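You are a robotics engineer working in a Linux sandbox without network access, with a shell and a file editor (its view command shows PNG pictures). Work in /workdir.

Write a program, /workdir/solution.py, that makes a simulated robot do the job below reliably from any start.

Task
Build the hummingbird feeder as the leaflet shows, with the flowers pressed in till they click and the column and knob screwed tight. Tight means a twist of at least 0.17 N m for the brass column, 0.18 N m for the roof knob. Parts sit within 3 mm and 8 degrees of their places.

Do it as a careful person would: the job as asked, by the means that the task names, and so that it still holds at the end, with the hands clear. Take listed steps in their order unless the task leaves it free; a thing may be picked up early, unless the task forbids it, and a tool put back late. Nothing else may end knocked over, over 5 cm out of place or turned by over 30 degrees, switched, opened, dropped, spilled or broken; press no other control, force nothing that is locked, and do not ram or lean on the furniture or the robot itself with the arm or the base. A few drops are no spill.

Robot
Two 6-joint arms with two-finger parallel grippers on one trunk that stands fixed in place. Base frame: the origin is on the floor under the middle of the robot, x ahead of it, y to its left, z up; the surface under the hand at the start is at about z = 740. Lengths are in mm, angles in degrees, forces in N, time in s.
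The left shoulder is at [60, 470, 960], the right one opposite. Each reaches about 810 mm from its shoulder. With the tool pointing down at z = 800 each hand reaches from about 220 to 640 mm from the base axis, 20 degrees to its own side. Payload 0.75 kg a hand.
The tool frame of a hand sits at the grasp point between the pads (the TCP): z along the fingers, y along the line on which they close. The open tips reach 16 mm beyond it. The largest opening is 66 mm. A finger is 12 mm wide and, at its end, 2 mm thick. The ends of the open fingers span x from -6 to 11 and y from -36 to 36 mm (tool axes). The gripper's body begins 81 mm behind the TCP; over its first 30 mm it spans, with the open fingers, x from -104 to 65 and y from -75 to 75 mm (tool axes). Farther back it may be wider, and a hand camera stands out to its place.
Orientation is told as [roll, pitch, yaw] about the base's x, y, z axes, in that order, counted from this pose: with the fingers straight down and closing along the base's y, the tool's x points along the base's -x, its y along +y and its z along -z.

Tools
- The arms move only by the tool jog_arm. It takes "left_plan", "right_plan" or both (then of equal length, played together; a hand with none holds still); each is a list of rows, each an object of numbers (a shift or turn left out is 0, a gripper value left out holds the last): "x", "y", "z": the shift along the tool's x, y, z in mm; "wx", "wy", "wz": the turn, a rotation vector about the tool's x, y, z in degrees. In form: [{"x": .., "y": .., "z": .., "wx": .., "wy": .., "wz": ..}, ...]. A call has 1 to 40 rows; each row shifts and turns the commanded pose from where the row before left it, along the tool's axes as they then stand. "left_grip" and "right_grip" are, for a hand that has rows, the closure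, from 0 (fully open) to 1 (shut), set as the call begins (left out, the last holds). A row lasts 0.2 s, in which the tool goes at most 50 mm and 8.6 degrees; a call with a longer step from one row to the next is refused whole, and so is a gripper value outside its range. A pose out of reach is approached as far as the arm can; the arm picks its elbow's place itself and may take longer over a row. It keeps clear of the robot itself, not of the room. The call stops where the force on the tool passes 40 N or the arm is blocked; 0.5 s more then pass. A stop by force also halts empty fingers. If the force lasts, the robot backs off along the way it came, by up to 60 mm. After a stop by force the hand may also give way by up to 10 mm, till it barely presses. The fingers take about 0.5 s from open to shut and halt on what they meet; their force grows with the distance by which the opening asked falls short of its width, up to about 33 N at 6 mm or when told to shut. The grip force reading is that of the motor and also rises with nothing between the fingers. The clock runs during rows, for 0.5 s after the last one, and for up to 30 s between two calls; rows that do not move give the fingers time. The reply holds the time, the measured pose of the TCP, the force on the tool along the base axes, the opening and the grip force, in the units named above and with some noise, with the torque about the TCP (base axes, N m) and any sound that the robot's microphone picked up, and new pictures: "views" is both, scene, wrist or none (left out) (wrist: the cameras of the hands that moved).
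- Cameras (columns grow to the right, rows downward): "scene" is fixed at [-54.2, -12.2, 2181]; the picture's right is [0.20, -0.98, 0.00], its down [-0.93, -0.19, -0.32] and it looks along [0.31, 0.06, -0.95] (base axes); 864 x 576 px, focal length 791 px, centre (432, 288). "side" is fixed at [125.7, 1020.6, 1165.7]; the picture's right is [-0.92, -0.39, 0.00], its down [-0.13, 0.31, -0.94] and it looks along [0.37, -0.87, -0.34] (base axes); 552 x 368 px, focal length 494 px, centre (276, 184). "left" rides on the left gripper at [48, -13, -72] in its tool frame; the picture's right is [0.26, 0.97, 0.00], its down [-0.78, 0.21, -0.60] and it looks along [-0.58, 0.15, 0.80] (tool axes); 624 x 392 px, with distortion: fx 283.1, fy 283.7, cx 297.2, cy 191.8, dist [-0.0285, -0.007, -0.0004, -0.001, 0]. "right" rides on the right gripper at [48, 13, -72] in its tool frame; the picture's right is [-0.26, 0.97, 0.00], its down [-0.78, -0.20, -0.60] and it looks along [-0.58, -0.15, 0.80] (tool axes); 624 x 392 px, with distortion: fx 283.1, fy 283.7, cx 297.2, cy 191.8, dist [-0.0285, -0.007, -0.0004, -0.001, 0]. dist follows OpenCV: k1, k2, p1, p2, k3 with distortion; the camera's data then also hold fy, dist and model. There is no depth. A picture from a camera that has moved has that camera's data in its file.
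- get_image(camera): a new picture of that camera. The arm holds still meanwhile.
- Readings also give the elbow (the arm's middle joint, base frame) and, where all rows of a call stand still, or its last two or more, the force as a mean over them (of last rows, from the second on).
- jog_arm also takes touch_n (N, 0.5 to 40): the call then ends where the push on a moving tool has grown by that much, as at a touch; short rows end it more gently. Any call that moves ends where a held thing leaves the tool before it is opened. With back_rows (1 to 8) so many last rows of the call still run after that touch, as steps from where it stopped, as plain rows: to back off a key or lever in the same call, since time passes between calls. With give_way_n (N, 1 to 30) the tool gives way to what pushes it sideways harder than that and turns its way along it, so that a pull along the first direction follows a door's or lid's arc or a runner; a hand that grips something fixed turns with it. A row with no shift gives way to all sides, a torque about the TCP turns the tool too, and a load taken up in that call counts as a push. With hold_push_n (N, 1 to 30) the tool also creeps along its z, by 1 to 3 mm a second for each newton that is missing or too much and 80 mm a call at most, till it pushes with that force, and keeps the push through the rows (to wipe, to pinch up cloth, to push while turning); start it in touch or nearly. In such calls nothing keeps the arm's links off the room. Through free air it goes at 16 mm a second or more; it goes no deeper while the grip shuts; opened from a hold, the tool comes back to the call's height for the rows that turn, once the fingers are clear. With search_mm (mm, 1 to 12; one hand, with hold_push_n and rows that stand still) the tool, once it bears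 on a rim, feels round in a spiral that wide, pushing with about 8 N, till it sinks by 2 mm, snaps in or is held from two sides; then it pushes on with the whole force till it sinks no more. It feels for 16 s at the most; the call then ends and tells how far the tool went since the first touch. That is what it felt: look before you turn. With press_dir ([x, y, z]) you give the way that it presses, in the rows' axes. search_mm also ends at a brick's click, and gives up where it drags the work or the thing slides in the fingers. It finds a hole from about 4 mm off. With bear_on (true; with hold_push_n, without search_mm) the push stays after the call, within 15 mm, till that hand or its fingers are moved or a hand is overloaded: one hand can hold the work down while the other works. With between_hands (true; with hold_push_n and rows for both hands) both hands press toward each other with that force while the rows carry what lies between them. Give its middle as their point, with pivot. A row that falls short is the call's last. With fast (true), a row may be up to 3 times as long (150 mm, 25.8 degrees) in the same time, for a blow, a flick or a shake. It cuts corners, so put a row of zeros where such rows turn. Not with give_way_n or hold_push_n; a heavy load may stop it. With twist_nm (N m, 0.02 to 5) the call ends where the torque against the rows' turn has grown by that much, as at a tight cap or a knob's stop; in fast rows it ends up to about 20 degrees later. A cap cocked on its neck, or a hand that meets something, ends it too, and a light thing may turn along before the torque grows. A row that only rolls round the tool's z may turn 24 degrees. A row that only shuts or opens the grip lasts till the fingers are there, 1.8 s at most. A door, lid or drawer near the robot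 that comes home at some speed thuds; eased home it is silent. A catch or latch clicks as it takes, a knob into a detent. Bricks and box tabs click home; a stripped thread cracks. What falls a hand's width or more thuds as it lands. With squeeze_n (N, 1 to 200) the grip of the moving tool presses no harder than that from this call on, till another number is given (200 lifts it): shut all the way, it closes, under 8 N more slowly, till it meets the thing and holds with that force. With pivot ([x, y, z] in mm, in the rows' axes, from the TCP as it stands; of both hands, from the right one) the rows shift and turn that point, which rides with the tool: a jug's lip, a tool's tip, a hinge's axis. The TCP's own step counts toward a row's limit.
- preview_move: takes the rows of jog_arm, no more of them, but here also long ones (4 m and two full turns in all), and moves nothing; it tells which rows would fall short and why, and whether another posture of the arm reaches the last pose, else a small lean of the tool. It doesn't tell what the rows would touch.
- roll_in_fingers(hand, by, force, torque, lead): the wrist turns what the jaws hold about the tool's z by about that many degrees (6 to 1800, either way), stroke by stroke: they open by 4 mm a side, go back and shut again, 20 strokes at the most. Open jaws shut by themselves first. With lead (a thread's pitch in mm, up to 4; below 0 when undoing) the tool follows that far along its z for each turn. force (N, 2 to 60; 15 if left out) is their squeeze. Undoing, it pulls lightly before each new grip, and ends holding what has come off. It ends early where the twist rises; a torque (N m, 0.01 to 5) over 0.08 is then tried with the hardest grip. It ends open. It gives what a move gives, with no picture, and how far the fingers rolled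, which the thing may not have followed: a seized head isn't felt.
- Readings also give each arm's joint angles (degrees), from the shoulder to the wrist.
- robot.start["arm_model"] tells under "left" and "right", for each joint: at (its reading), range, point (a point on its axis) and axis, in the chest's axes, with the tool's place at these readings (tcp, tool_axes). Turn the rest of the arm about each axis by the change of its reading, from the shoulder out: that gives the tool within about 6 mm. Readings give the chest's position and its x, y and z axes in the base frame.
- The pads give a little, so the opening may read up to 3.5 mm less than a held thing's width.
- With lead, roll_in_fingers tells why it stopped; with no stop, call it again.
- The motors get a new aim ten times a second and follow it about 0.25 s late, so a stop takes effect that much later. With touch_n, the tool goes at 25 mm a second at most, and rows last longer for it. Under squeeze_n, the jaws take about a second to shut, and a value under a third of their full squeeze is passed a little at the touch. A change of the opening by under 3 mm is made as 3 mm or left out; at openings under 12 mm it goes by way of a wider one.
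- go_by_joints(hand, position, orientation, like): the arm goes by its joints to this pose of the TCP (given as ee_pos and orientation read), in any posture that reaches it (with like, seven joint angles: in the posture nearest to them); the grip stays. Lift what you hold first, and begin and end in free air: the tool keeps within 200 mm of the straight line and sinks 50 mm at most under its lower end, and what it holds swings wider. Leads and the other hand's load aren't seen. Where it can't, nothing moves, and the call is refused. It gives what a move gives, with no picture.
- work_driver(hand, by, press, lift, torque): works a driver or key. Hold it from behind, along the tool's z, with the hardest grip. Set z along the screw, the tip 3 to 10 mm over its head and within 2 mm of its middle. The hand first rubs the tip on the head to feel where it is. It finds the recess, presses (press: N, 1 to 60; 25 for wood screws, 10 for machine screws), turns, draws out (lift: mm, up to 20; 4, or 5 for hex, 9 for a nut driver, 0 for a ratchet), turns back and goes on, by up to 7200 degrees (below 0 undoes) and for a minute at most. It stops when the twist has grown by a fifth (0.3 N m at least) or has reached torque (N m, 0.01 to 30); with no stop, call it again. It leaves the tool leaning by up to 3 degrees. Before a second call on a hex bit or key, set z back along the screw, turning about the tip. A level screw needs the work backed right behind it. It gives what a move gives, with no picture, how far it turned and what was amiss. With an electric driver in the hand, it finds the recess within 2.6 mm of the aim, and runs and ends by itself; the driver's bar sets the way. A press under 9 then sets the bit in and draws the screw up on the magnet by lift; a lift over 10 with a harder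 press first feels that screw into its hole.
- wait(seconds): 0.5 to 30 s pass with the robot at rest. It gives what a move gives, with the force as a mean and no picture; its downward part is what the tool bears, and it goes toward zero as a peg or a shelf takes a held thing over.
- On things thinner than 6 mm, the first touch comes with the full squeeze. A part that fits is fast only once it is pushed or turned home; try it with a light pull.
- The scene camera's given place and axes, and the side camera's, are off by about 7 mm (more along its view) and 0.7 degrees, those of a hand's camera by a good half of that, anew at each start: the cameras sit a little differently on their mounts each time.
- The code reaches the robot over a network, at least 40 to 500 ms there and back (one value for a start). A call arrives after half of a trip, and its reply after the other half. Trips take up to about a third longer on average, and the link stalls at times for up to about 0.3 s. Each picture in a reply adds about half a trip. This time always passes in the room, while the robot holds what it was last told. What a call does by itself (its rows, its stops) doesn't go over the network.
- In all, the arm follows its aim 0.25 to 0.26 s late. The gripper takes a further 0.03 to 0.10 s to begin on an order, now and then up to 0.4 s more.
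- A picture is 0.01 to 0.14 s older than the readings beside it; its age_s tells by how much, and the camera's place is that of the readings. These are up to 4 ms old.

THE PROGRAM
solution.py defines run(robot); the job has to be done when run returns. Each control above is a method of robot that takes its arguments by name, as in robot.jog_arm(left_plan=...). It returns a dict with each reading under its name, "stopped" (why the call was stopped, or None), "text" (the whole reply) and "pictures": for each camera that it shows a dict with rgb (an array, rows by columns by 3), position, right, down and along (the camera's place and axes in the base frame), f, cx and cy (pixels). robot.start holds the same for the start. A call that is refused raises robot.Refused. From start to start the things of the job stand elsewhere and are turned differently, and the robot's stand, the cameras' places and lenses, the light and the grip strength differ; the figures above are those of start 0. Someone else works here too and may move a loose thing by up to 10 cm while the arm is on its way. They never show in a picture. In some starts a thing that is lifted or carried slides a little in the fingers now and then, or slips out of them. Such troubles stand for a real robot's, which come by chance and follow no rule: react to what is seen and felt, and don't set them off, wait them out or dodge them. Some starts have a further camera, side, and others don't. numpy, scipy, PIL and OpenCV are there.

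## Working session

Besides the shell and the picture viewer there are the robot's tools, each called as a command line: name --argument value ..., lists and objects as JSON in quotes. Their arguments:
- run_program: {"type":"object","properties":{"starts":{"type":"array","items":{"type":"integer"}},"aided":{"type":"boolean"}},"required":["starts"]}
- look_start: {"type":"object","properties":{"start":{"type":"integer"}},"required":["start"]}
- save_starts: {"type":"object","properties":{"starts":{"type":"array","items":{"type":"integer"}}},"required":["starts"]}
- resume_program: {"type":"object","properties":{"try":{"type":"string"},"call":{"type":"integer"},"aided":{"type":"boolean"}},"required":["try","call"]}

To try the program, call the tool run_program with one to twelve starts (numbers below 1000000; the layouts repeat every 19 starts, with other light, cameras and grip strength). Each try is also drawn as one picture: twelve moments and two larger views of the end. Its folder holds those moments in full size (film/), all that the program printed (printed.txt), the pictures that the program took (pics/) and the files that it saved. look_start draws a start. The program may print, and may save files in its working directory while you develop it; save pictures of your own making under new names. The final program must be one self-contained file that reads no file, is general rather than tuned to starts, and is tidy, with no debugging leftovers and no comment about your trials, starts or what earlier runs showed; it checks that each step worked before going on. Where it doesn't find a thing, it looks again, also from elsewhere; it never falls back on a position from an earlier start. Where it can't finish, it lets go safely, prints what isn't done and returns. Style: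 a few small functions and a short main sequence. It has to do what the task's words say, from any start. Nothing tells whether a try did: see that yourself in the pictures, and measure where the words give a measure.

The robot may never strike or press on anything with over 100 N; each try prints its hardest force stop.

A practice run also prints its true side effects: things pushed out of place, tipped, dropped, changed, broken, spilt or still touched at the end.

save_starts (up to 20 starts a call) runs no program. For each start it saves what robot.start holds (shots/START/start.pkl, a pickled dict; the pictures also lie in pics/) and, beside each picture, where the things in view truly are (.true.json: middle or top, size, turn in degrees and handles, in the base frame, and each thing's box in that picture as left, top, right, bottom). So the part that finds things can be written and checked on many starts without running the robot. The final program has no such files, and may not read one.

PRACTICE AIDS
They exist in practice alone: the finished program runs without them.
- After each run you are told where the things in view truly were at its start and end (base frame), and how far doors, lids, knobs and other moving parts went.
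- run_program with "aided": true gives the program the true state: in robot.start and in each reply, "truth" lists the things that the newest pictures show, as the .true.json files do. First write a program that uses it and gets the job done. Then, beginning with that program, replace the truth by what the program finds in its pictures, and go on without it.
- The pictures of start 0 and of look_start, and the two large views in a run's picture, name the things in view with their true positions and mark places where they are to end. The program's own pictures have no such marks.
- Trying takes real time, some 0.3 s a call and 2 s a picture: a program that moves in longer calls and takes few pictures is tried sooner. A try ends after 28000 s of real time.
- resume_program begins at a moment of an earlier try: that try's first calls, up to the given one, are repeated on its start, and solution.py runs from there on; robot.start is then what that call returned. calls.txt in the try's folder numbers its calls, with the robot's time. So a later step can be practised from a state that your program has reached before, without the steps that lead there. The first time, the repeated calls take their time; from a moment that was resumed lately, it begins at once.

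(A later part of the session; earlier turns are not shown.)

```bash
cd /workdir && cat src/c_arm.py src/d_parts.py
```

```text
from b_vision import *  # BUILD


# ---------------------------------------------------------------- moving an arm

FINE = np.array([.04, .06, .06, .15, .1, .3])  # joint errors too small to chase
STIFFNESS = np.array([2.3, 4.8, 5.5, 1.8, 2.8, .5])  # of the joints, in N m a degree
OPEN = 66.0
PAD = pose([3.5, 0, 8])  # the middle of the gripping pads, in the tool's frame


def box(xs, ys, zs):
    axes = [np.linspace(low, high, 2 + int((high - low) / 22)) for low, high in (xs, ys, zs)]
    return np.array(list(itertools.product(*axes)))


BODY = np.concatenate([box((-30, 34), (-75, 75), (-130, -81)), box((-104, -30), (-25, 25), (-160, -100)),
                       box((34, 68), (-22, 22), (-100, -70)), box((-30, 30), (-35, 35), (-230, -130))])
FINGER_POINTS = np.concatenate([line(np.array(FINGER[0][k], float), np.array(FINGER[0][k + 4], float), 8)[:, :3] for k in range(4)]
                               + [line(np.array([3.5, 2, 16]), np.array([-5, 28, -50]), 8)[:, :3], *FINGER])


def fingers(width):
    return np.concatenate(both_fingers(FINGER_POINTS, width))


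class Arm:
    """One arm: where it truly is, and commands that allow for its joints' friction."""

    def __init__(self, robot, side):
        self.robot, self.side, self.other = robot, side, None
        self.shoulder = np.array([60, 470 if side == 'left' else -470, 960.])
        self.errors = np.zeros(15)  # of the six joints, the camera's mount and the shoulder's place
        self.q = self.aim = np.array([0, 0, 90, 0, 90, 0.])
        self.slack = np.zeros(6)
        self.read(robot.start)
        self.forget_aim()
        self.stated_mount = inv(forward(self.shoulder, self.q)) @ camera_pose(robot.start['pictures'][side])
        self.load = self.hold = None  # the part in the hand and its pose in the tool's frame
        self.clicks = 0

    def tool(self, q=None):
        return forward(self.shoulder + self.errors[12:], (self.q if q is None else q) + self.errors[:6])

    def mount(self):
        return self.stated_mount @ untwist(self.errors[6:12])

    def solve(self, T, near=None):
        return backward(self.shoulder + self.errors[12:], T, self.q if near is None else near) - self.errors[:6]

    def reach_left(self, T):
        return STRETCH - norm(T[:3, 3] - HAND * T[:3, 2] - self.shoulder - self.errors[12:])

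    def friction(self, q):
        """How far each joint trails its command."""
        return np.array([.2, max(.4, .003 * (norm(forward(0 * UP, q)[:2, 3]) - 120)), .3, .2, .25, .25])

    def read(self, reply):
        turn = Rotation.from_euler('xyz', reply[self.side + '_orientation'], degrees=True).as_matrix()
        rough = np.delete(reply[self.side + '_joint angles'], 2) * np.where([1, 0, 0, 1, 0, 1], -np.sign(self.shoulder[1]), 1)
        q = backward(self.shoulder, pose(reply[self.side + '_ee_pos'], turn) @ DOWN, rough)
        self.slack, self.q = np.clip(self.slack - (q - self.q), -self.friction(q), self.friction(q)), q
        self.width, self.reply = reply[self.side + '_width'], reply

    def call(self, control, **options):
        try:
            reply = getattr(self.robot, control)(**options)
        except self.robot.Refused as refusal:
            self.forget_aim()
            raise Trouble(f'the robot refused: {refusal}')
        if self.side + '_ee_pos' in reply:
            self.read(reply)
            self.other.read(reply)
        self.robot.note(self, reply)  # DEV
        self.clicks += 'snap' in reply['text'] or 'click' in reply['text']
        return reply

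    def forget_aim(self):
        """To be called when the robot has set the command to where the hand is."""
        self.aim, self.slack = self.q, np.zeros(6)

    def rows_to(self, aim):
        """The rows that take the command to these joint angles."""
        A, B = forward(self.shoulder, self.aim), forward(self.shoulder, aim)
        x = twist(inv(A) @ B)
        n = 1 + int(max(norm(x[:3]) / 45, norm(x[3:]) / 8))
        stops = [untwist(x * k / n) for k in range(n + 1)]
        self.aim, self.slack = aim, self.slack + aim - self.aim
        return [dict(zip(('x', 'y', 'z', 'wx', 'wy', 'wz'), twist(inv(C) @ D).tolist())) for C, D in zip(stops, stops[1:])]

    def sag(self):
        """By how much the command leads the joints, other than for friction or for a hard push."""
        force = np.array(self.force())
        return self.aim - self.q - self.slack + self.yielding(force * (1 - 12 / max(12, norm(force))))

    def rows(self, goals, gain=1.0):
        """The rows that take the joints through these angles, each command leading its goal by the friction."""
        rows, last, lead, sag = [], self.q, self.slack, self.sag()
        for goal in goals:
            way = goal - last
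            needed = .8 * self.friction(goal) * np.tanh(way / FINE)
            lead = np.where((np.abs(way) > FINE) & (lead * np.sign(way) > np.abs(needed)), lead, needed)
            rows += self.rows_to(last + gain * way + sag + lead)
            last = goal
        return rows

    def push(self, shift=(0, 0, 0), turn=(0, 0, 0), step=10.0, **options):
        """Shifts and turns the command in the base's axes, however the hand follows."""
        A = self.tool(self.aim)
        B = pose(A[:3, 3] + shift, turn) @ pose(turn=A[:3, :3])
        return self.jog([row for T in between(A, B, step) for row in self.rows_to(self.solve(T, self.aim))], **options)

    def yielding(self, force):
        """By how much the joints' command has to lead for the tip to exert a force."""
        travel = np.array([self.tip(self.tool(self.q + np.degrees(e) / 1000)) for e in np.eye(6)]) - self.tip(self.tool())
        return travel @ force / STIFFNESS

    def steer(self, aim):
        """Eases the command over to these joint angles."""
        self.jog([row for step in np.linspace(self.aim, aim, 4)[1:] for row in self.rows_to(step)])

    def press(self, force):
        """Presses straight down by so many newtons more."""
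        self.steer(self.aim + self.yielding(-force * UP))

    def roll(self, angle, **options):
        """Turns the last joint alone, clockwise as the hand sees it."""
        n = 1 + int(abs(angle) / (12 if options else 22))
        self.aim = self.aim + np.eye(6)[5] * angle
        self.jog([{'wz': float(angle / n)}] * n, **options)

    def force(self):
        return self.reply[self.side + '_wrist_force']

    def twist(self):
        """The torque that resists such a turn."""
        return -forward(self.shoulder, self.q)[:3, 2] @ self.reply[self.side + '_moment']

    def jog(self, rows, opening=None, **options):
        """Plays rows."""
        if opening is not None:
            options[self.side + '_grip'] = float(np.clip(1 - opening / OPEN, 0, 1))
        for k in range(0, len(rows), 40):
            reply = self.call('jog_arm', **{self.side + '_plan': rows[k:k + 40]}, **options)
            if reply['stopped'] or 'short' in reply['text'] or 'hold_push_n' in options:
                self.robot.remarks(reply) and print('  jog:', self.side, self.robot.remarks(reply)[:260])  # DEV
                self.forget_aim()
            if reply['stopped'] and not {'twist_nm', 'touch_n'} & set(options):
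                raise Trouble(f"the {self.side} hand was stopped: {reply['stopped']}")

    def move(self, T, step=30.0, **options):
        """Goes straight to a pose of the tool."""
        goals = [self.q]
        for P in between(self.tool(), T, step):
            goals.append(self.solve(P, goals[-1]))
        return self.jog(self.rows(goals[1:]), **options)

    def tip(self, T):
        """Where the load's origin, or else the middle of the pads, is with the tool at T."""
        return (T @ (self.hold if self.load else PAD))[:3, 3]

    def miss(self, T):
        """The shift of the tip and the turn, in the base's axes, by which the tool is off a pose."""
        now = self.tool()
        return np.r_[self.tip(now) - self.tip(T), twist(now @ inv(T))[3:]]

    def settle(self, T, across=.8, height=2.0, tries=6):
        """Corrects until the tip is this near to its place, or until something is in the way; returns the miss."""
        start = self.tool(self.aim)[:3, 3] - self.tool()[:3, 3]
        for _ in range(tries):
            miss = self.miss(T)
            near = norm(miss[:2]) < across and abs(miss[2]) < height and norm(miss[3:]) < across + .3
            landed = miss[2] > height and self.force()[2] > 9
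            if near or landed or norm(self.tool(self.aim)[:3, 3] - self.tool()[:3, 3] - start) > 22 and norm(miss[:3]) > 2:
                break
            self.jog(self.rows([self.solve(T)], gain=.75))
        return self.miss(T)[:3]

    def grip(self, opening, squeeze=200):
        self.jog([{}], opening=opening, squeeze_n=squeeze)

    def look(self):
        view = View(self, self.call('get_image', camera=self.side)['pictures'][self.side])
        view.others = [([Lump(c) for piece in FINGER for c in both_fingers(piece, self.other.width)] + [Lump(BODY)], self.other.tool())]
        return view

    def points(self, q, whole=True):
        """Points all over the forearm and the hand, in the base frame; the whole includes the fingers and the load."""
        T = self.tool(q)
        elbow = self.shoulder + apply(spin('z', q[0]) @ spin('y', q[1]), ELBOW)
        points = [apply(T, BODY), line(elbow, apply(T, -HAND * UP), 8)[:, :3] - 25 * UP]
        if whole:
            points += [apply(T, fingers(self.width))]
            points += [apply(T @ self.hold, self.load.kind.skin)] if self.load else []
        return np.concatenate(points)
from c_arm import *  # BUILD


# ---------------------------------------------------------------- the parts

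class Kind:
    """A sort of part: its shape (origin in the middle of the underside), symmetry, colour, the height and width at
    which it is gripped, the tilts at which it can lie, and the turns that bring a pair of its faces across y."""

    def __init__(self, name, solids, sides, colour, grip, width, tilts=(0,), faces=None):
        self.name, self.solids, self.sides, self.colour = name, solids, sides, np.array(colour, float)
        self.grip, self.width, self.tilts = grip, width, tilts
        self.faces = faces or np.arange(0, 360, 360 / (sides or 24))
        self.lying = next((tilt for tilt in tilts if tilt), 0)
        self.skin, self.core = np.concatenate([solid.skin for solid in solids]), np.concatenate([solid.core for solid in solids])
        self.height, self.radius = self.skin[:, 2].max(), norm(self.skin[:, :2], axis=1).max()
        self.small = self.radius < 20

    def with_flower(self, port):
        solids = [Solid(8, 5, 8, 17, '', at=port), Solid(14, 17, 14, 20, '', at=port)]
        return Kind(self.name, self.solids + solids, self.sides, self.colour, self.grip, self.width)

    def resting(self, tilt, yaw):
        """A pose on the table, with the middle of the part over the origin."""
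        T = spin('z', yaw) @ spin('y', tilt) @ lift(-self.height / 2)
        return lift(TABLE - apply(T, self.skin)[:, 2].min()) @ T


def hub(bottom, top):
    return Solid(13, bottom, 13, top, 'tw', 4, hole=Solid(6.6, -1, 6.6, top, 't', 4))


def cup(radius, bottom, top):
    return Solid(radius, bottom, radius, top, 'bt', hole=Solid(radius - 3.2, 4.5, radius - 3.2, top, 't'))


def petal(at):
    solid = Solid(5.4, 24, 4.3, 26.6, 'bt', at=at)
    solid.fixed = solid.fixed[(solid.fixed[:, :2] - at) @ at > 0]
    return solid


PORTS = [(43, 0), (0, 43), (-43, 0), (0, -43)]
SPOKES = [Placed(Solid(2.5, 13, 2.5, 72, 'w', 4), lift(2.3) @ spin('z', angle) @ spin('y', 90)) for angle in (0, 90, 180, 270)]
POST, STUD = 152, 169.5
FOOT = Kind('foot', [Solid(59.6, 0, 59.6, 11.5, 'bt'), Solid(6, 11.5, 6, POST, 'tw', 4), Solid(3.6, POST, 3.6, STUD, 'tw')], 4, (58, 82, 29), 88, 12)
MOAT = Kind('ant moat', [Solid(35, 0, 35, 3.8, ''), cup(40, 3.8, 18), hub(4, 34)], 4, (14, 45, 58), 28, 26)
SPACER = Kind('spacer', [Solid(15, 0, 15, 34, hole=Solid(8.8, -1, 8.8, 34, 't'))], 0, (150, 110, 40), 26, 30, (0, 90))
PERCH = Kind('perch ring', [Solid(78.5, 2.5, 78.5, 3, 't', hole=Solid(72.3, -1, 72.3, 3, 't')), hub(0, 20), *SPOKES], 4, (40, 32, 14), 16, 26)
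BASIN = Kind('basin', [cup(61.4, 0, 28), hub(4, 28)], 4, (152, 127, 80), 22, 26)
COVER = Kind('cover', [Solid(63, 0, 63, 5, 'bt'), hub(5, 20)] + [Solid(4.5, 2, 4.5, 5, 't', at=at) for at in PORTS], 4, (186, 44, 10), 16, 26)
ROOF = Kind('roof', [Solid(67.7, 0, 67.7, 3, 'bt'), Solid(67.7, 3, 13, 21, ''), Solid(13, 21, 13, 34, hole=Solid(4.5, 0, 4.5, 34, 't'))], 0, (48, 132, 63), 31, 26)
FLOWER = Kind('flower', [Solid(3.6, 0, 3.6, 12, 'bw'), Solid(8, 12, 8, 24, 'bw'), *map(petal, ring(9, 0, 6)[:, :2]),
                         Solid(4, 26, 4, 27, 't', hole=Solid(1.5, 26, 1.5, 27, 't'))], 6, (225, 168, 42), 25, 27, (0, 65, 180), range(15, 360, 30))
COLUMN = Kind('column', [Solid(11, 0, 11, 56, sides=6), Solid(4, 0, 4, 9, 'b'), Solid(3.5, 56, 3.3, 83.3, 'tw')], 6, (180, 120, 8), 27, 23, (90, 0), range(30, 360, 60))
KNOB = Kind('knob', [Solid(8.8, 0, 8.8, 6, 'bw'), Solid(13.2, 6, 13.2, 17, sides=8), Solid(13.2, 17, 1.9, 30, 't', 8)], 8, (200, 46, 20), 14, 27, (0, 90, 139))
KINDS = [FOOT, MOAT, PERCH, BASIN, COVER, ROOF, SPACER, COLUMN, KNOB] + 4 * [FLOWER]


class Part:
    def __init__(self, kind, T):
        self.kind, self.pose = kind, T
        self.level = 0  # its height in the feeder
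        self.by_stud = False

    @property
    def upturned(self):
        return self.kind is FLOWER and lean(self.pose) > 160

    @property
    def grip(self):
        return 11 if self.upturned else 73 if self.by_stud else self.kind.grip

    @property
    def width(self):
        return 15 if self.upturned else 7 if self.by_stud else self.kind.width

    def grasp(self, tilt):
        """A pose of the tool in the part's frame, with the fingers closing along y."""
        return lift(self.grip) @ spin('y', -tilt) @ DOWN @ inv(PAD)

    def points(self):
        return apply(self.pose, self.kind.skin)

    def middle(self):
        return apply(self.pose, UP * self.kind.height / 2)
```

```bash
cd /workdir && cat src/d_search.py src/e_paths.py
```

```text
from d_parts import *  # BUILD


# ---------------------------------------------------------------- finding things

CELL, STEP = 2.0, 3.0
XS, YS = np.arange(170, 720, CELL), np.arange(-700, 660, CELL)
RIM = 42  # cells that are left out at the grid's border


def likeness(rgb, colour):
    """How well colours agree with one, from 0 to 1, whatever the light."""
    rgb, colour = rgb + 8., colour + 8.
    total = rgb.sum(-1)
    off = ((rgb / total[..., None] - colour / colour.sum()) ** 2).sum(-1) / .06 ** 2 + (np.log(total / colour.sum()) / .5) ** 2
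    return 1 / (1 + off / 2)


def layer(views, height):
    """Lays the views on a level plane: gives their mean colour, the edges that they agree on, and their number.

    An edge is a complex number with twice the angle of its normal.
    """
    count = colour = slope = np.float32(0)
    for view in views:
        H = view.lens @ inv(view.camera)[:3] @ [[0, CELL, XS[0]], [CELL, 0, YS[0]], [0, 0, TABLE + height], [0, 0, 1]]
        tone, seen = (cv2.warpPerspective(image, H, (len(YS), len(XS)), flags=cv2.INTER_LINEAR | cv2.WARP_INVERSE_MAP)
                      for image in (view.tone, view.clear))
        seen[np.hypot(XS[:, None] - view.eye[0], YS - view.eye[1]) > 1.6 * (view.eye[2] - TABLE - height)] = 0
        change = cv2.merge([cv2.Sobel(tone, -1, 0, 1), cv2.Sobel(tone, -1, 1, 0)])
        strength = np.sqrt(cv2.blur(np.einsum('ijk,ijk->ij', change, change), (3, 3)) + 600)
        count, colour, slope = count + seen, colour + tone * seen[..., None], slope + change * (seen / strength)[..., None]
    share = 1 / np.maximum(count, 1).astype(np.float32)[..., None]
    return (colour * share) ** 2 / 255, (((slope[..., :3] + 1j * slope[..., 3:]) * share) ** 2).sum(2), count


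def gather(stack, points, weights):
    """The weighted mean of a stack of layers at some points, for every place of these points' origin on the grid."""
    total = 0
    for (x, y, z), weight in zip(points, weights):
        i, j, k = RIM + round(x / CELL), RIM + round(y / CELL), int(np.clip(round((z - TABLE) / STEP), 0, len(stack) - 1))
        total = total + weight * stack[k][i:i + len(XS) - 2 * RIM, j:j + len(YS) - 2 * RIM]
    return total.real / len(points)


def fitness(kind, T, edges, colours):
    """How well a part's outline from above and its colour fit the layers, with the part at every cell of the grid."""
    eye = apply(inv(T), 1e5 * UP)
    lines = np.concatenate([solid.edges(eye) for solid in kind.solids])
    level = (np.abs(lines[:, 3:] @ T[2, :3]) < .7) & (apply(T, lines[:, :3])[:, 2] < TABLE + 45)
    lines = lines[level & ~hidden(kind.solids, lines[:, :3], eye)]
    lines, core = lines[::1 + len(lines) // 70], kind.core[kind.core[:, 2] < 80][::1 + len(kind.core) // 20]
    along = (lines[:, 3:] @ T[:2, :3].T @ [1, -1j]).astype(np.complex64)
    around = ring(min(80, max(kind.radius, kind.height / 3) + 9), TABLE + 8, 12)
    return (gather(edges, apply(T, lines[:, :3]), -along ** 2)
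            + gather(colours, apply(T, core), [1.2] * len(core)) - gather(colours, around, [1] * 12))


def guesses(kind, layers, height, count, taken):
    """Likely places of a part that aren't taken, some for each way it can lie; for each place, the poses to try there."""
    edges, colours = [edges for colour, edges, n in layers], [likeness(colour, kind.colour).astype(np.float32) for colour, edges, n in layers]
    groups = [[lift(rise) @ kind.resting(tilt, yaw) for rise in ((0, 8) if kind.small else (0,))
               for yaw in np.arange(0, 360 if tilt % 180 else 360 / (kind.sides or 360), 15)] for tilt in kind.tilts]
    scores = [np.array([fitness(kind, T, edges, colours) for T in poses]) for poses in groups]
    cells = np.stack(np.meshgrid(XS[RIM:-RIM], YS[RIM:-RIM], height, indexing='ij'), -1)[:, :, 0]

    def tries(near):
        options = [(score[near].max(), pose(cells[near][score[near].argmax()]) @ T) for score, T in zip(np.concatenate(scores), sum(groups, []))]
        return [T for score, T in sorted(options, key=first, reverse=True)]

    def places(best):
        for _ in range(60):
            distance = norm(cells - cells.reshape(-1, 3)[best.argmax()], axis=2)
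            best[distance < kind.radius + 6] = -1
            yield tries(distance < 13)

    for score in scores:
        yield from itertools.islice((poses for poses in places(score.max(0)) if not clash(Part(kind, poses[0]), taken())), count)


def colour_match(kind, T, views):
    core = apply(T, kind.core)
    found = [likeness(sample(view.rgb, view.project(core)[None])[0], kind.colour)[view.sees(core)] for view in views]
    return np.concatenate(found + [[0]]).mean()


def showing(views, kind, T):
    return [view for view in views if view.sees(apply(T, kind.core)).any() and norm(view.eye - T[:3, 3]) < 480]


def confirm(kind, T, views):
    """Fits a part to the views that show it; gives how well its edges and its colour agree, and its pose."""
    views, rock = showing(views, kind, T), 3 if kind.small or lean(T) > 2 else .5
    contrast, move = scan(kind.solids, T, views, shifts(8))
    score, T = fit(kind.solids, move @ T, pose(apply(move @ T, UP * kind.height / 2)), views, [3, 3, 2, rock, rock, 7])
    return score * np.sqrt(min(1, colour_match(kind, T, views) / .45) * min(1, contrast / (.2 if kind.small else .1))), T


def refit(kind, T, pivot, view, axes, spread, tips=(0,)):
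    """Fits a part that may have shifted along two axes of a pivot, and tipped about its y axis; gives the score and the pose."""
    starts = []
    for yaw, tip in itertools.product((0, 15, -15, 30) if kind.sides > 4 else (0,), tips):
        guess, tipped = T @ spin('z', yaw), pivot @ spin('y', tip) @ inv(pivot)
        contrast, move = scan(kind.solids, tipped @ guess, [view], pivot @ shifts(7, axes) @ inv(pivot))
        starts.append((contrast - abs(tip) / 600, guess, twist(inv(pivot) @ move @ tipped @ pivot)))
    fits = []
    for _, guess, start in [(0, T, 0)] + sorted(starts, key=first)[-5:]:
        score, found = fit(kind.solids, guess, pivot, [view], spread, start=start)
        fits.append((score - .015 * norm(twist(inv(pivot) @ found @ inv(guess) @ pivot) / spread), score, found))
    return max(fits, key=first)[1:]


def clash(part, others):
    """Whether a part would lie in the same place as one of the others."""
    inner = [apply(thing.pose, np.r_[thing.kind.core, np.outer(np.linspace(.1, .9, 7), UP * thing.kind.height)]) for thing in (part, *others)]
    return any(cKDTree(points).query(inner[0])[0].min() < 8 or norm(part.middle() - other.middle()) < other.kind.radius
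               for other, points in zip(others, inner[1:]))


def identify(kind, poses, views):
    """The best fit from any of these poses, with its score."""
    views = showing(views, kind, poses[0])
    scans = sorted(((score, move @ T) for T in poses for score, move in [scan(kind.solids, T, views, shifts(10))]), key=first)
    best = max((confirm(kind, T, views) for score, T in scans[-4:]), key=first)
    for turn in [share / kind.sides for share in (120, 32) if kind.sides]:
        best = max([best] + [confirm(kind, best[1] @ spin('z', side * turn), views) for side in (-1, 1)], key=first)
    return best


def propped(kind, T):
    """Poses of a large part that lies about at T, but on top of something."""
    tilted = [kind.resting(tilt, yaw) @ spin('z', -yaw) for tilt in (6, 12, 18, 24) for yaw in range(0, 360, 30)]
    level = [lift(rise) @ kind.resting(0, 0) for rise in (10, 19, 28)]
    return [pose([*T[:2, 3], 0]) @ P @ spin('z', bearing(T[:, 0]) + turn) for P in tilted + level for turn in (0, 30, 60)[:kind.sides or 1]]


def search(kinds, views, known=(), height=0):
    """Finds parts of these kinds that lie at this height over the table, away from the known parts."""
    masked, found = [without(view, known) for view in views], list(known)
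    layers = [layer(masked, height + rise) for rise in np.arange(0, 46, STEP)]
    search.options = []  # DEV
    for kind in dict.fromkeys(kinds):
        options, wanted = [], kinds.count(kind)
        for poses in guesses(kind, layers, height, 2 + wanted, lambda: found + [Part(kind, T) for score, T in options]):
            options.append(identify(kind, poses, views))
            if sum(score > .65 for score, T in options) >= wanted:
                break
        if options and not kind.small and max(map(first, options)) < .6:
            options += [identify(kind, propped(kind, T), views) for score, T in sorted(options, key=first)[-2:]]
        search.options += [(score, Part(kind, T)) for score, T in options]  # DEV
        for score, T in sorted(options, key=first, reverse=True):
            if wanted and score > .55 and not clash(Part(kind, T), found):
                found.append(Part(kind, T))
                found[-1].score = score  # DEV
                wanted -= 1
    return found[len(known):]


def without(view, parts):
    """The view with these parts covered up."""
    clear = view.clear.copy()
    for part, solid in ((part, solid) for part in parts for solid in part.kind.solids):
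        pixels = view.project(apply(part.pose, solid.skin))
        if np.abs(pixels).max() < 2000:
            cv2.fillConvexPoly(clear, cv2.convexHull(pixels.astype(np.int32)), 0)
    view = copy.copy(view)
    view.clear = cv2.erode(clear, np.ones((7, 7)))
    return view


def clutter(views, parts):
    """Points on whatever else stands on the table: edges that the views agree on, and patches of strong colour."""
    views, heights = [without(view, parts) for view in views], np.arange(-9, 100, STEP)
    strength = np.array([np.abs(cv2.blur(edges.real, (3, 3)) + 1j * cv2.blur(edges.imag, (3, 3))) * (count > 2.5) - 1 / np.maximum(count, 1)
                         for colour, edges, count in (layer(views, height) for height in heights)], np.float32)
    colour, edges, count = layer(views, 8)
    vivid = np.ptp(colour, axis=2) * (count > 1.5)
    vivid = cv2.morphologyEx(np.uint8(vivid > 42 + np.percentile(vivid[count > 3.5], 35)), cv2.MORPH_OPEN, np.ones((4, 4)))
    k, i, j = np.nonzero((strength > .25) & (strength >= maximum_filter(strength, (9, 1, 1))))
    points, strength, votes = np.c_[XS[i], YS[j], TABLE + heights[k]], strength[k, i, j], 0
    kept = (heights[k] > 12) & (cv2.distanceTransform(1 - vivid, cv2.DIST_L2, 3)[i, j] * CELL < heights[k] - 12)
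    for view in views:
        u, v = np.clip(view.project(points), 0, view.size - 1).astype(int).T
        best = np.zeros_like(view.clear)
        np.maximum.at(best, (v, u), strength)
        votes = votes + view.clear[v, u] * np.where(strength > .85 * cv2.dilate(best, np.ones((3, 3)))[v, u], 1, -1.5)
    points, (i, j) = points[kept & (votes >= 3)], np.nonzero(vivid[::2, ::2])
    return np.r_[points[cKDTree(points).query_ball_point(points, 7, return_length=True) >= 7], np.c_[XS[2 * i], YS[2 * j], 0 * i + TABLE + 7]]
from d_search import *  # BUILD


# ---------------------------------------------------------------- finding a way

USUAL = np.array([0, 0, 90, 0, 60, 0])
CRUISE = 800.0  # the loose parts are lower than this


def heading(arm, point, tilt=0.0, swing=0.0, roll=0.0):
    """The tool at a point: tilted from straight down to point away from the shoulder, swung sideways, rolled about itself."""
    point = np.array(point, float)
    return pose(point) @ spin('z', bearing(point - arm.shoulder) + swing) @ spin('y', -tilt) @ DOWN @ spin('z', roll + swing)


def facing(arm, point, distance, *angles):
    """The pose from which the hand's camera sees a point well."""
    return heading(arm, point, *angles) @ pose([.3 * distance, 0, -distance])


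def steady(q):
    """Whether the wrist is well away from being straight and from the shoulder's axis, where small moves take large turns."""
    wrist = apply(forward(0 * UP, q), -HAND * UP)
    return q[4] > 15 and abs(q[3]) < 100 and norm(wrist[:2]) > 110


def strain(arm, T):
    """How awkward a pose is for an arm: 0 if it is easy, infinite if it is out of reach."""
    spare = arm.reach_left(T)
    if spare < 7 or T[2, 2] > -.3:
        return np.inf
    q = arm.solve(T, USUAL)
    if (q < LOWEST).any() or (q > HIGHEST).any() or not steady(q):
        return np.inf
    return max(0, 45 - spare) ** 2 / 60 + max(0, 35 - q[4]) + max(0, abs(q[5]) - 60) / 10 + max(0, abs(q[3]) - 45) / 10


class Room:
    """What a moving hand has to keep away from."""

    def __init__(self, job, arm, but=None):
        self.arm, self.wall, self.floor, self.failed = arm, job.wall, job.floor, job.failed
        self.things = cKDTree(np.concatenate([job.clutter] + [part.points() for part in job.loose + job.built if part not in (arm.load, arm.other.load, but)]))
        self.partner = cKDTree(arm.other.points(arm.other.q))

    def gap(self, points):
        return min(60, self.things.query(points, distance_upper_bound=60)[0].min())

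    def wall_gap(self, points):
        """The room left to the leaflets, which lean back, and to the robot's stand."""
        x, z = points[:, 0], points[:, 2]
        return min((self.wall + .25 * (z - TABLE) - x).min(), np.maximum(x - 200, z - 880).min())

    def gaps(self, points):
        """The room left to the things, the other arm, the floor of this move and the walls."""
        return np.array([self.gap(points), min(90, self.partner.query(points, distance_upper_bound=90)[0].min()) - 25,
                         points[:, 2].min() - self.floor, self.wall_gap(points)])

    def hardship(self, T, width, above):
        """How awkward and how cramped it is for the hand to come down to a pose, and whether that has failed before."""
        cost = strain(self.arm, T)
        if cost == np.inf:
            return cost
        tips, body = apply(T, fingers(width)), self.arm.points(self.arm.solve(T, USUAL), whole=False)
        near = [min(self.gap(points), points[:, 2].min() - TABLE + spare) for points, spare in ((tips, 9), (body, 5))]
        return (max(cost, strain(self.arm, lift(above) @ T)) + 1.5 * max(0, 11 - near[0]) ** 2 + .2 * max(0, 26 - near[1]) ** 2
                + .2 * max(0, 10 - self.wall_gap(body)) ** 2 + 25 * sum(norm((T - F) * [70, 70, 70, 1]) < 25 for F in self.failed))

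    def raised(self, T, height, pull):
        """A pose at this height over T, drawn toward the shoulder as far as the reach demands and by `pull` more."""
        T = lift(max(0, height - T[2, 3])) @ T
        wrist = T[:3, 3] - HAND * T[:3, 2] - self.arm.shoulder
        excess = norm(wrist[:2]) - np.sqrt((STRETCH - 15) ** 2 - wrist[2] ** 2)
        return pose(-unit(wrist * [1, 1, 0]) * (max(0, excess) + pull)) @ T

    def way(self, goal):
        """Joint angles that lead from where the arm is to a pose."""
        arm, start, found = self.arm, self.arm.tool(), []
        if arm.reach_left(goal) < 0 or goal[2, 2] > -.2:
            raise NoWay(f'the {arm.side} hand does not reach that far')
        end = arm.solve(goal, USUAL)
        enough = np.minimum(25, np.minimum(self.gaps(arm.points(arm.q)), self.gaps(arm.points(end))) - 2)
        for pulls, height in itertools.product(((0, 0), (0, 80), (80, 0), (90, 90), (180, 180)), (0, 880, 940, 1000, 1060, 1120)):
            over = [self.raised(T, height, pull) for T, pull in zip((start, goal), pulls)]
            stops = [arm.q, arm.solve(over[0]), arm.solve(over[1], end), end]
            if (height or any(pulls)) and not all(map(steady, stops[1:3])):
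                continue
            path = [q for a, b in zip(stops, stops[1:]) for q in np.linspace(a, b, 2 + int(np.abs((b - a) * [1, 1, 1, .5, .5, .4]).max() / 3))[1:]]
            found.append(((self.gaps(np.concatenate([arm.points(q) for q in path])) - enough).min(), path))
            if found[-1][0] >= 0:
                break
        spare, path = max(found, key=first)
        if spare < -10:
            raise NoWay(f'no free way for the {arm.side} hand')
        return path


# ---------------------------------------------------------------- choosing grasps and places

TILTS = np.arange(-180, 180, 5)
RELAY = 40  # the cost of putting a part down to grip it anew


def turned(T, sides):
    return [T @ spin('z', angle) for angle in np.arange(0, 360, 360 / (sides or 24))]


def facets(kind, T):
    """A part's frame, turned about its axis in all the ways in which the fingers can close along y."""
    if kind.lying and 25 < lean(T) < 160:
        return turned(T @ spin('z', bearing(T[2, :2])), 2)
    return [T @ spin('z', angle) for angle in kind.faces]


def lane(job, sites):
    """The foot's way from where it is to each of these sites."""
    now = job.foot.pose[:2, 3]
    return now + np.linspace(0, 1, 15)[:, None, None] * (sites - now)


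def leeway(job, kind, spots, sites):
    """How much farther than needed a part at these spots is from the feeder at these sites, and from its way there."""
    to_site, to_lane = norm(spots - sites, axis=1), norm(spots - lane(job, sites), axis=2)
    size = max(kind.radius, kind.height / 2)
    needed = {MOAT: 105, SPACER: 110, PERCH: 146}.get(kind, 130 if kind.small else kind.radius + 86)
    return np.minimum(to_site - needed, to_lane.min(0) + 1 - np.minimum(size + 72, np.maximum(to_lane[0], size + 60)))


def building_site(job):
    """Where the feeder is best built: both hands reach it, one of them from straight above, and little is in the way."""
    sites = np.array([job.foot.pose[:2, 3], *itertools.product(np.arange(job.edge + 65, job.wall - 75, 5), range(-200, 201, 5))])
    far = np.array([norm(sites - arm.shoulder[:2], axis=1) for arm in job.arms])
    room = cKDTree(job.clutter[:, :2]).query(lane(job, sites))[0]
    cost = (np.maximum(0, far.min(0) - 512) ** 2 / 8 + np.maximum(0, far.max(0) - 630) ** 2 / 100 + norm(sites - sites[0], axis=1) / 10
            + 3 * np.maximum(0, np.minimum(72, room[0]) - room.min(0)) ** 2)
    for part in job.loose:
        spare = leeway(job, part.kind, part.middle()[:2], sites)
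        cost += np.where(spare < 0, 20 if part.kind is FLOWER else 30, np.maximum(0, 15 - spare) / 2)
    print('  site', sites[0], '->', sites[cost.argmin()], far[:, cost.argmin()].round(), cost.min().round(), 'room', room[:, cost.argmin()].min().round())  # DEV
    return sites[cost.argmin()]


def free_places(job, part, tilt, step):
    """Poses in which a part can be put down at this tilt: for every step of its turn, two near each arm."""
    kind, places = part.kind, []
    others = cKDTree(np.concatenate([job.clutter] + [other.points() for other in job.loose + job.built if other is not part])[:, :2])
    spots = np.array(list(itertools.product(np.arange(job.edge, job.wall, 10), range(-450, 451, 10))))
    for T in (kind.resting(tilt, yaw) for yaw in range(0, 360, step)):
        axis = spots[:, None] + apply(T, np.outer([.15, .5, .85], kind.height * UP))[:, :2]
        room = np.min([others.query(axis)[0], axis[..., 0] - job.edge + 8, job.wall - axis[..., 0] - 10], axis=(0, 2)) - kind.radius
        room = np.minimum(room, leeway(job, kind, spots, job.site[None]) + 5)
        for arm in job.arms:
            merit = np.minimum(room, 50) - norm(spots - job.site, axis=1) / 12 - np.maximum(0, norm(spots - arm.shoulder[:2], axis=1) - 500) / 4
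            merit[room < 12] = -np.inf
            for _ in range(2 if tilt else 3):
                if merit.max() > -np.inf:
                    places.append(pose([*spots[merit.argmax()], 0]) @ T)
                    merit[norm(spots - spots[merit.argmax()], axis=1) < 80] = -np.inf
    return places


def rests(job, part, tilts):
    """Ways to put a part down at these tilts, each given as the frames in which it can be gripped there."""
    return [facets(part.kind, T) if tilt else turned(T, 12) for tilt in tilts for T in free_places(job, part, tilt, 45 if tilt else 360)]


def plan(job, part, goals, above, preference=lambda tilts: abs(tilts) / 5):
    """The arm to take a part with, the tool's poses for taking it and for delivering it, and whether that is at one of the goals.

    If no grasp serves well both where the part lies and at a goal, it is first brought to a free place on the table.
    """
    kind, rooms = part.kind, [Room(job, arm, but=part) for arm in job.arms]

    def costs(frames, above):
        table = np.array([[[room.hardship(F @ part.grasp(tilt), part.width + 9, above) for F in frames] for tilt in TILTS] for room in rooms])
        return table.min(2), np.array(frames)[table.argmin(2)]

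    (here, frames), (there, ends) = costs(facets(kind, part.pose), 40), costs(goals, above)
    there += preference(TILTS)
    routes = [(here + there, ends)]
    if (here + there).min() > here.min() + there.min() + RELAY and part in job.loose:
        stops = [costs(rest, 35) for rest in rests(job, part, {0, kind.lying * (lean(part.pose) > 25)})]
        onward = [(cost + there).min() for cost, stop in stops]
        onward = [min([last] + [(cost + other).min() + RELAY + rest for (other, _), rest in zip(stops, onward)]) for (cost, _), last in zip(stops, onward)]
        routes += [(here + cost + RELAY + rest, stop) for (cost, stop), rest in zip(stops, onward)]
    total, goals = min(routes, key=lambda route: route[0].min())
    best = np.unravel_index(total.argmin(), total.shape)
    if total[best] > 400:
        raise Trouble(f'no way to grasp the {kind.name}')
    arm, grasp = job.arms[best[0]], part.grasp(TILTS[best[1]])
    print('  plan', kind.name, arm.side, 'tilt', TILTS[best[1]], 'final' if goals is ends else 'RELAY', goals[best][:3, 3].round(), 'cost %.0f here %.0f' % (total[best], here[best]))  # DEV
    return arm, frames[best] @ grasp, goals[best] @ grasp, goals is ends


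def vantages(job, arm, point, distance, tilts, side):
    """The best poses from which this arm looks at a point, swung about so far to one side, with the hand clear of everything."""
    room, options = Room(job, arm), []
    for tilt, swing, back in itertools.product(tilts, range(-60, 61, 15), (0, 40, 90, 160, 250)):
        T = facing(arm, point, distance + back, tilt, swing, -swing)
        if strain(arm, T) < np.inf:
            options.append((strain(arm, T) + (swing - side) ** 2 / 80 + back / 3 + 2 * max(0, 30 - room.gaps(arm.points(arm.solve(T, USUAL))).min()), T))
    return [T for cost, T in sorted(options, key=first)[:6]]
```

```bash
cd /workdir && cat src/f_job.py
```

```text
from e_paths import *  # BUILD


# ---------------------------------------------------------------- knowing where things are

SURVEY = [((400, -30), 20, 0, 0), ((490, 70), 27, 28, 55), ((340, 110), 20, -90, -60), ((400, 200), 18, 75, 100), ((520, 260), 27, -22, -30),
          ((350, 330), -10, 0, -100), ((450, 400), 24, -65, 40), ((500, 500), 21, 45, -45), ((360, 500), -8, 0, 10)]


class Job:
    """The arms, and what is known of the table: the parts, loose or built into the feeder, and what else stands there."""

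    def __init__(self, robot):
        self.robot = robot
        self.arms = left, right = Arm(robot, 'left'), Arm(robot, 'right')
        left.other, right.other = right, left
        self.loose, self.built, self.clutter = [], [], np.zeros((1, 3))
        self.foot = self.busy = None  # busy is the part that was last reached for
        self.site = np.zeros(2)
        self.edge, self.wall, self.floor = 300.0, 590.0, 915.0
        self.slot = []  # where the busy part is to go: poses up its post or hole and on top of that, in the foot's frame
        self.flowers = []  # the poses of those that have clicked, in the cover's frame
        self.failed = []  # poses of the tool from which a step went wrong

    def travel(self, arm, T, **options):
        for _ in range(3):
            if np.abs(arm.sag()).max() > 1.7:
                print('  rebase', arm.side, arm.sag().round(1))  # DEV
                arm.aim = arm.q + arm.slack
            arm.jog(arm.rows(Room(self, arm).way(T)), **options)
            if norm(arm.miss(T)[:3]) < 25:
                return
            print('  travel miss', arm.miss(T).round())  # DEV
        raise Trouble(f'the {arm.side} hand did not get there')

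    def park(self, arm):
        T = heading(arm, (330, .9 * arm.shoulder[1], 1020))
        if norm(arm.miss(T)) > 40:
            self.travel(arm, T)

    def look_at(self, arm, point, distance, tilts, side=0):
        """A view of a point from this arm, in a list that is empty if it can't get there."""
        for T in vantages(self, arm, point, distance, tilts, side):
            with contextlib.suppress(NoWay):
                self.travel(arm, T)
                return [arm.look()]
        print('  no view from', arm.side)  # DEV
        return []

    def watch(self, arm, point):
        """Views of a point from two sides."""
        return [view for side in (-45, 45) for view in self.look_at(arm, point, 120, [45, 55], side)]

    def survey(self, offset=0):
        """Views of the whole table."""
        views = []
        for arm in self.arms:
            self.park(arm.other)
            side = np.sign(arm.shoulder[1])
            for (x, y), tilt, swing, roll in SURVEY:
                T = facing(arm, (x - offset, side * (y + offset), TABLE), 270, tilt, side * swing, side * roll)
                while Room(self, arm).gap(apply(T, fingers(OPEN))) < 30:
                    T = T @ lift(-20)
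                self.travel(arm, T)
                views.append(arm.look())
        return views

    def take_stock(self, views):
        """Finds all the parts, and sets the heights so that they stand on the table."""
        parts = search(KINDS, views)
        if len(parts) < len(KINDS):
            return False
        sag = np.median([part.pose[2, 3] for part in parts if part.kind.radius > 30]) - TABLE
        for arm in self.arms:
            arm.errors[14] -= sag
        for view in views:
            view.locate()
        for part in parts:
            part.pose = lift(-sag) @ part.pose
        self.foot, self.built, self.loose = parts[0], parts[:1], parts[1:]
        self.clutter, self.floor = clutter(views, parts), CRUISE
        self.edge = min(part.middle()[0] for part in parts) - 20
        self.wall = max(part.points()[:, 0].max() for part in parts) + 20
        return True

    def on_site(self):
        """Whether the foot stands where the feeder is to be built, with a corner of its post ahead."""
        return norm(self.foot.pose[:2, 3] - self.site) < 12 and abs(wrap(bearing(self.foot.pose[:, 0]) - 45, 90)) < 20

    def next_part(self, kind):
        """The loose part of this kind that is nearest to the feeder."""
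        return min((part for part in self.loose if part.kind is kind), key=lambda part: norm(part.middle() - self.foot.middle()))

    def line_up(self, shift=HERE):
        """Sets the feeder's parts upright on one axis, each at its level; gives them as one shape."""
        x, y = (shift @ self.foot.pose)[:2, 3]
        for part in self.built:
            part.pose = pose([x, y, TABLE + part.level], bearing((shift @ part.pose)[:, 0]) * UP)
        return [Placed(solid, part.pose) for part in self.built for solid in part.kind.solids]

    def track(self, views, play=1.0, reach=7):
        """Corrects the poses of the feeder's parts and of the load, as the hand of the first view sees them; gives their scores."""
        arm = views[0].arm
        load = [(arm.load.kind.solids, arm.tool() @ arm.hold)] if arm.load else []
        self.line_up(scan(self.line_up(), HERE, views, shifts(reach), load)[1])
        axis = lift(self.built[-1].level) @ pose(self.foot.pose[:3, 3])

        def place(x):
            (slip, *moves), own = x[:-4 * len(self.built)].reshape(-1, 6), x[-4 * len(self.built):].reshape(-1, 4)
            whole, *others = (axis @ untwist(move) @ inv(axis) for move in moves)
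            poses = [whole @ part.pose @ pose(play[:3], spin('z', play[3])[:3, :3]) for part, play in zip(self.built, own)]
            poses += [views[0].tool @ PAD @ untwist(slip) @ inv(PAD) @ arm.hold for _ in load]
            return [poses] + [[other @ T for T in poses] for other in others]

        spread = [1, .4, 1, .5, 1.5, .5] + [3, 3, 1.2, .2, .2, 2] + [2, 2, 1.5, .25, .25, .25] * len(views[1:]) + [.25, .25, .3, 2.5] * len(self.built)
        spread[-2] = play
        x, scores = adjust([part.kind.solids for part in self.built] + [solids for solids, T in load], views, place, spread)
        print('  track', x[6:12], 'other', *[x[6 * k + 6:6 * k + 9] for k in range(1, len(views))], 'hold', x[:6] if load else '', 'top', x[-4:].round(1), scores)  # DEV
        if np.sort(scores[:len(self.built)])[-2:].mean() < .4:
            raise Trouble('the feeder is not where it was')
        poses = place(x)[0]
        for part, T in zip(self.built, poses):
            part.pose = T
        if load:
            arm.hold = inv(views[0].tool) @ poses[-1]
        return scores

    def track_turned(self, views):
        """The same, after the topmost part has been turned."""
        self.line_up()
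        top = self.built[-1]
        if top.kind.sides > 4:
            yaws = turned(top.pose, 4 * top.kind.sides)[:4]
            top.pose = max((fit(top.kind.solids, T, T, views[:1], [1.5, 1.5, 1.5, .2, .2, 6]) for T in yaws), key=first)[1]
        return self.track(views, play=2)

    def check_top(self, views):
        """Makes sure that the topmost part is at its level."""
        score, top = self.track_turned(views)[-1], self.built[-1]
        print('  top', round(score, 2), round(colour_match(top.kind, top.pose, views), 2), (top.pose[2, 3] - self.foot.pose[2, 3] - top.level).round(1))  # DEV
        if score < .3 or colour_match(top.kind, top.pose, views) < .12 or top.pose[2, 3] - self.foot.pose[2, 3] - top.level > 3:
            raise Trouble(f'the {top.kind.name} does not sit at its place')

    def add(self, part, level, views):
        """Counts a part as built in, if it is seen to be at its level."""
        self.built.append(part)
        part.level = level
        try:
            self.check_top(views)
        except Trouble:
            self.built.pop()
            raise
        self.loose.remove(part)

    def engaged(self, T):
        """Whether the busy part, at this pose, is on its post or in its hole."""
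        return any(norm((self.foot.pose @ place - T)[:3, 3]) < 4.5 for place in self.slot[:-1]) and lean(T) < 15

    def views_round(self, point, distance, angles):
        """Views of a point from each arm that is near enough, at these tilts and swings."""
        views = []
        for arm in self.arms:
            if norm((point - arm.shoulder)[:2]) < 760:
                self.park(arm.other)
                views += [view for tilt, side in angles for view in self.look_at(arm, point, distance, [tilt, tilt + 10], side)]
        return views

    def find_feeder(self):
        """Looks for the feeder round where it was."""
        views, solids = self.views_round(self.foot.middle(), 230, [(35, 0)]), self.line_up()
        near = [pose([x, y, 0]) for x, y in itertools.product(range(-120, 121, 24), repeat=2)]
        near = sorted(((score, shift @ T) for T in near for score, shift in [scan(solids, T, views, shifts(15))]), key=first)[-3:]
        axis = self.foot.pose
        score, shift = max((fit(solids, T @ axis @ spin('z', yaw) @ inv(axis), T @ axis, views, [5, 5, .1, .1, .1, 8], sigmas=(5, 4, 3, 2, 1.5, 1, 1))
                            for score, T in near for yaw in range(-30, 31, 15)), key=first)
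        print('  found feeder', (shift @ axis)[:3, 3], twist(shift)[5].round(), round(score, 2))  # DEV
        if score > .35:
            self.line_up(shift)
        self.track(views)

    def spot(self, part, views):
        """The pose of a part in these views, if they show it: where it was, in its slot, on the table, or astray on the cover."""
        score, T = max((confirm(part.kind, T, views) for T in [part.pose] + [self.foot.pose @ T for T in self.slot]), key=first)
        print('  as expected?', round(score, 2), T[:3, 3])  # DEV
        if score > (.45 if self.engaged(T) else .55):
            return T
        others = [other for other in self.loose if other is not part and part.kind.small]
        found = search([part.kind], views, others + self.built)
        print('  table', [(round(s, 2), p.middle().round()) for s, p in search.options])  # DEV
        cover = next((other for other in self.built if other.kind.name == 'cover'), None)
        if cover and part.kind.small and not found:
            flowers = [Part(FLOWER, cover.pose @ seat) for seat in self.flowers]
            found = [stray for stray in search([part.kind], views, others + flowers, cover.level + 5)
                     if norm((stray.middle() - cover.middle())[:2]) < cover.kind.radius]
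        print('  found', [(p.kind.name, p.pose[:3, 3], round(lean(p.pose)), round(p.score, 2)) for p in found],)  # DEV
        return lift(max(0, TABLE - 1 - found[0].points()[:, 2].min())) @ found[0].pose if found else None

    def find(self, part):
        """Looks for a part round where it was last, round the feeder, and all over the table."""
        places = [part.middle()] * int(norm((part.middle() - self.foot.middle())[:2]) > 60) + [self.built[-1].middle()]
        close = (self.views_round(place, 200, [(0, 0), (30, -45), (30, 45)]) for place in places)
        for views in itertools.chain(close, map(self.survey, (0, 20))):
            self.shots = views  # DEV
            T = self.spot(part, views)
            if T is not None:
                part.pose = T
                return
        raise Trouble(f'the {part.kind.name} is nowhere to be seen')
```

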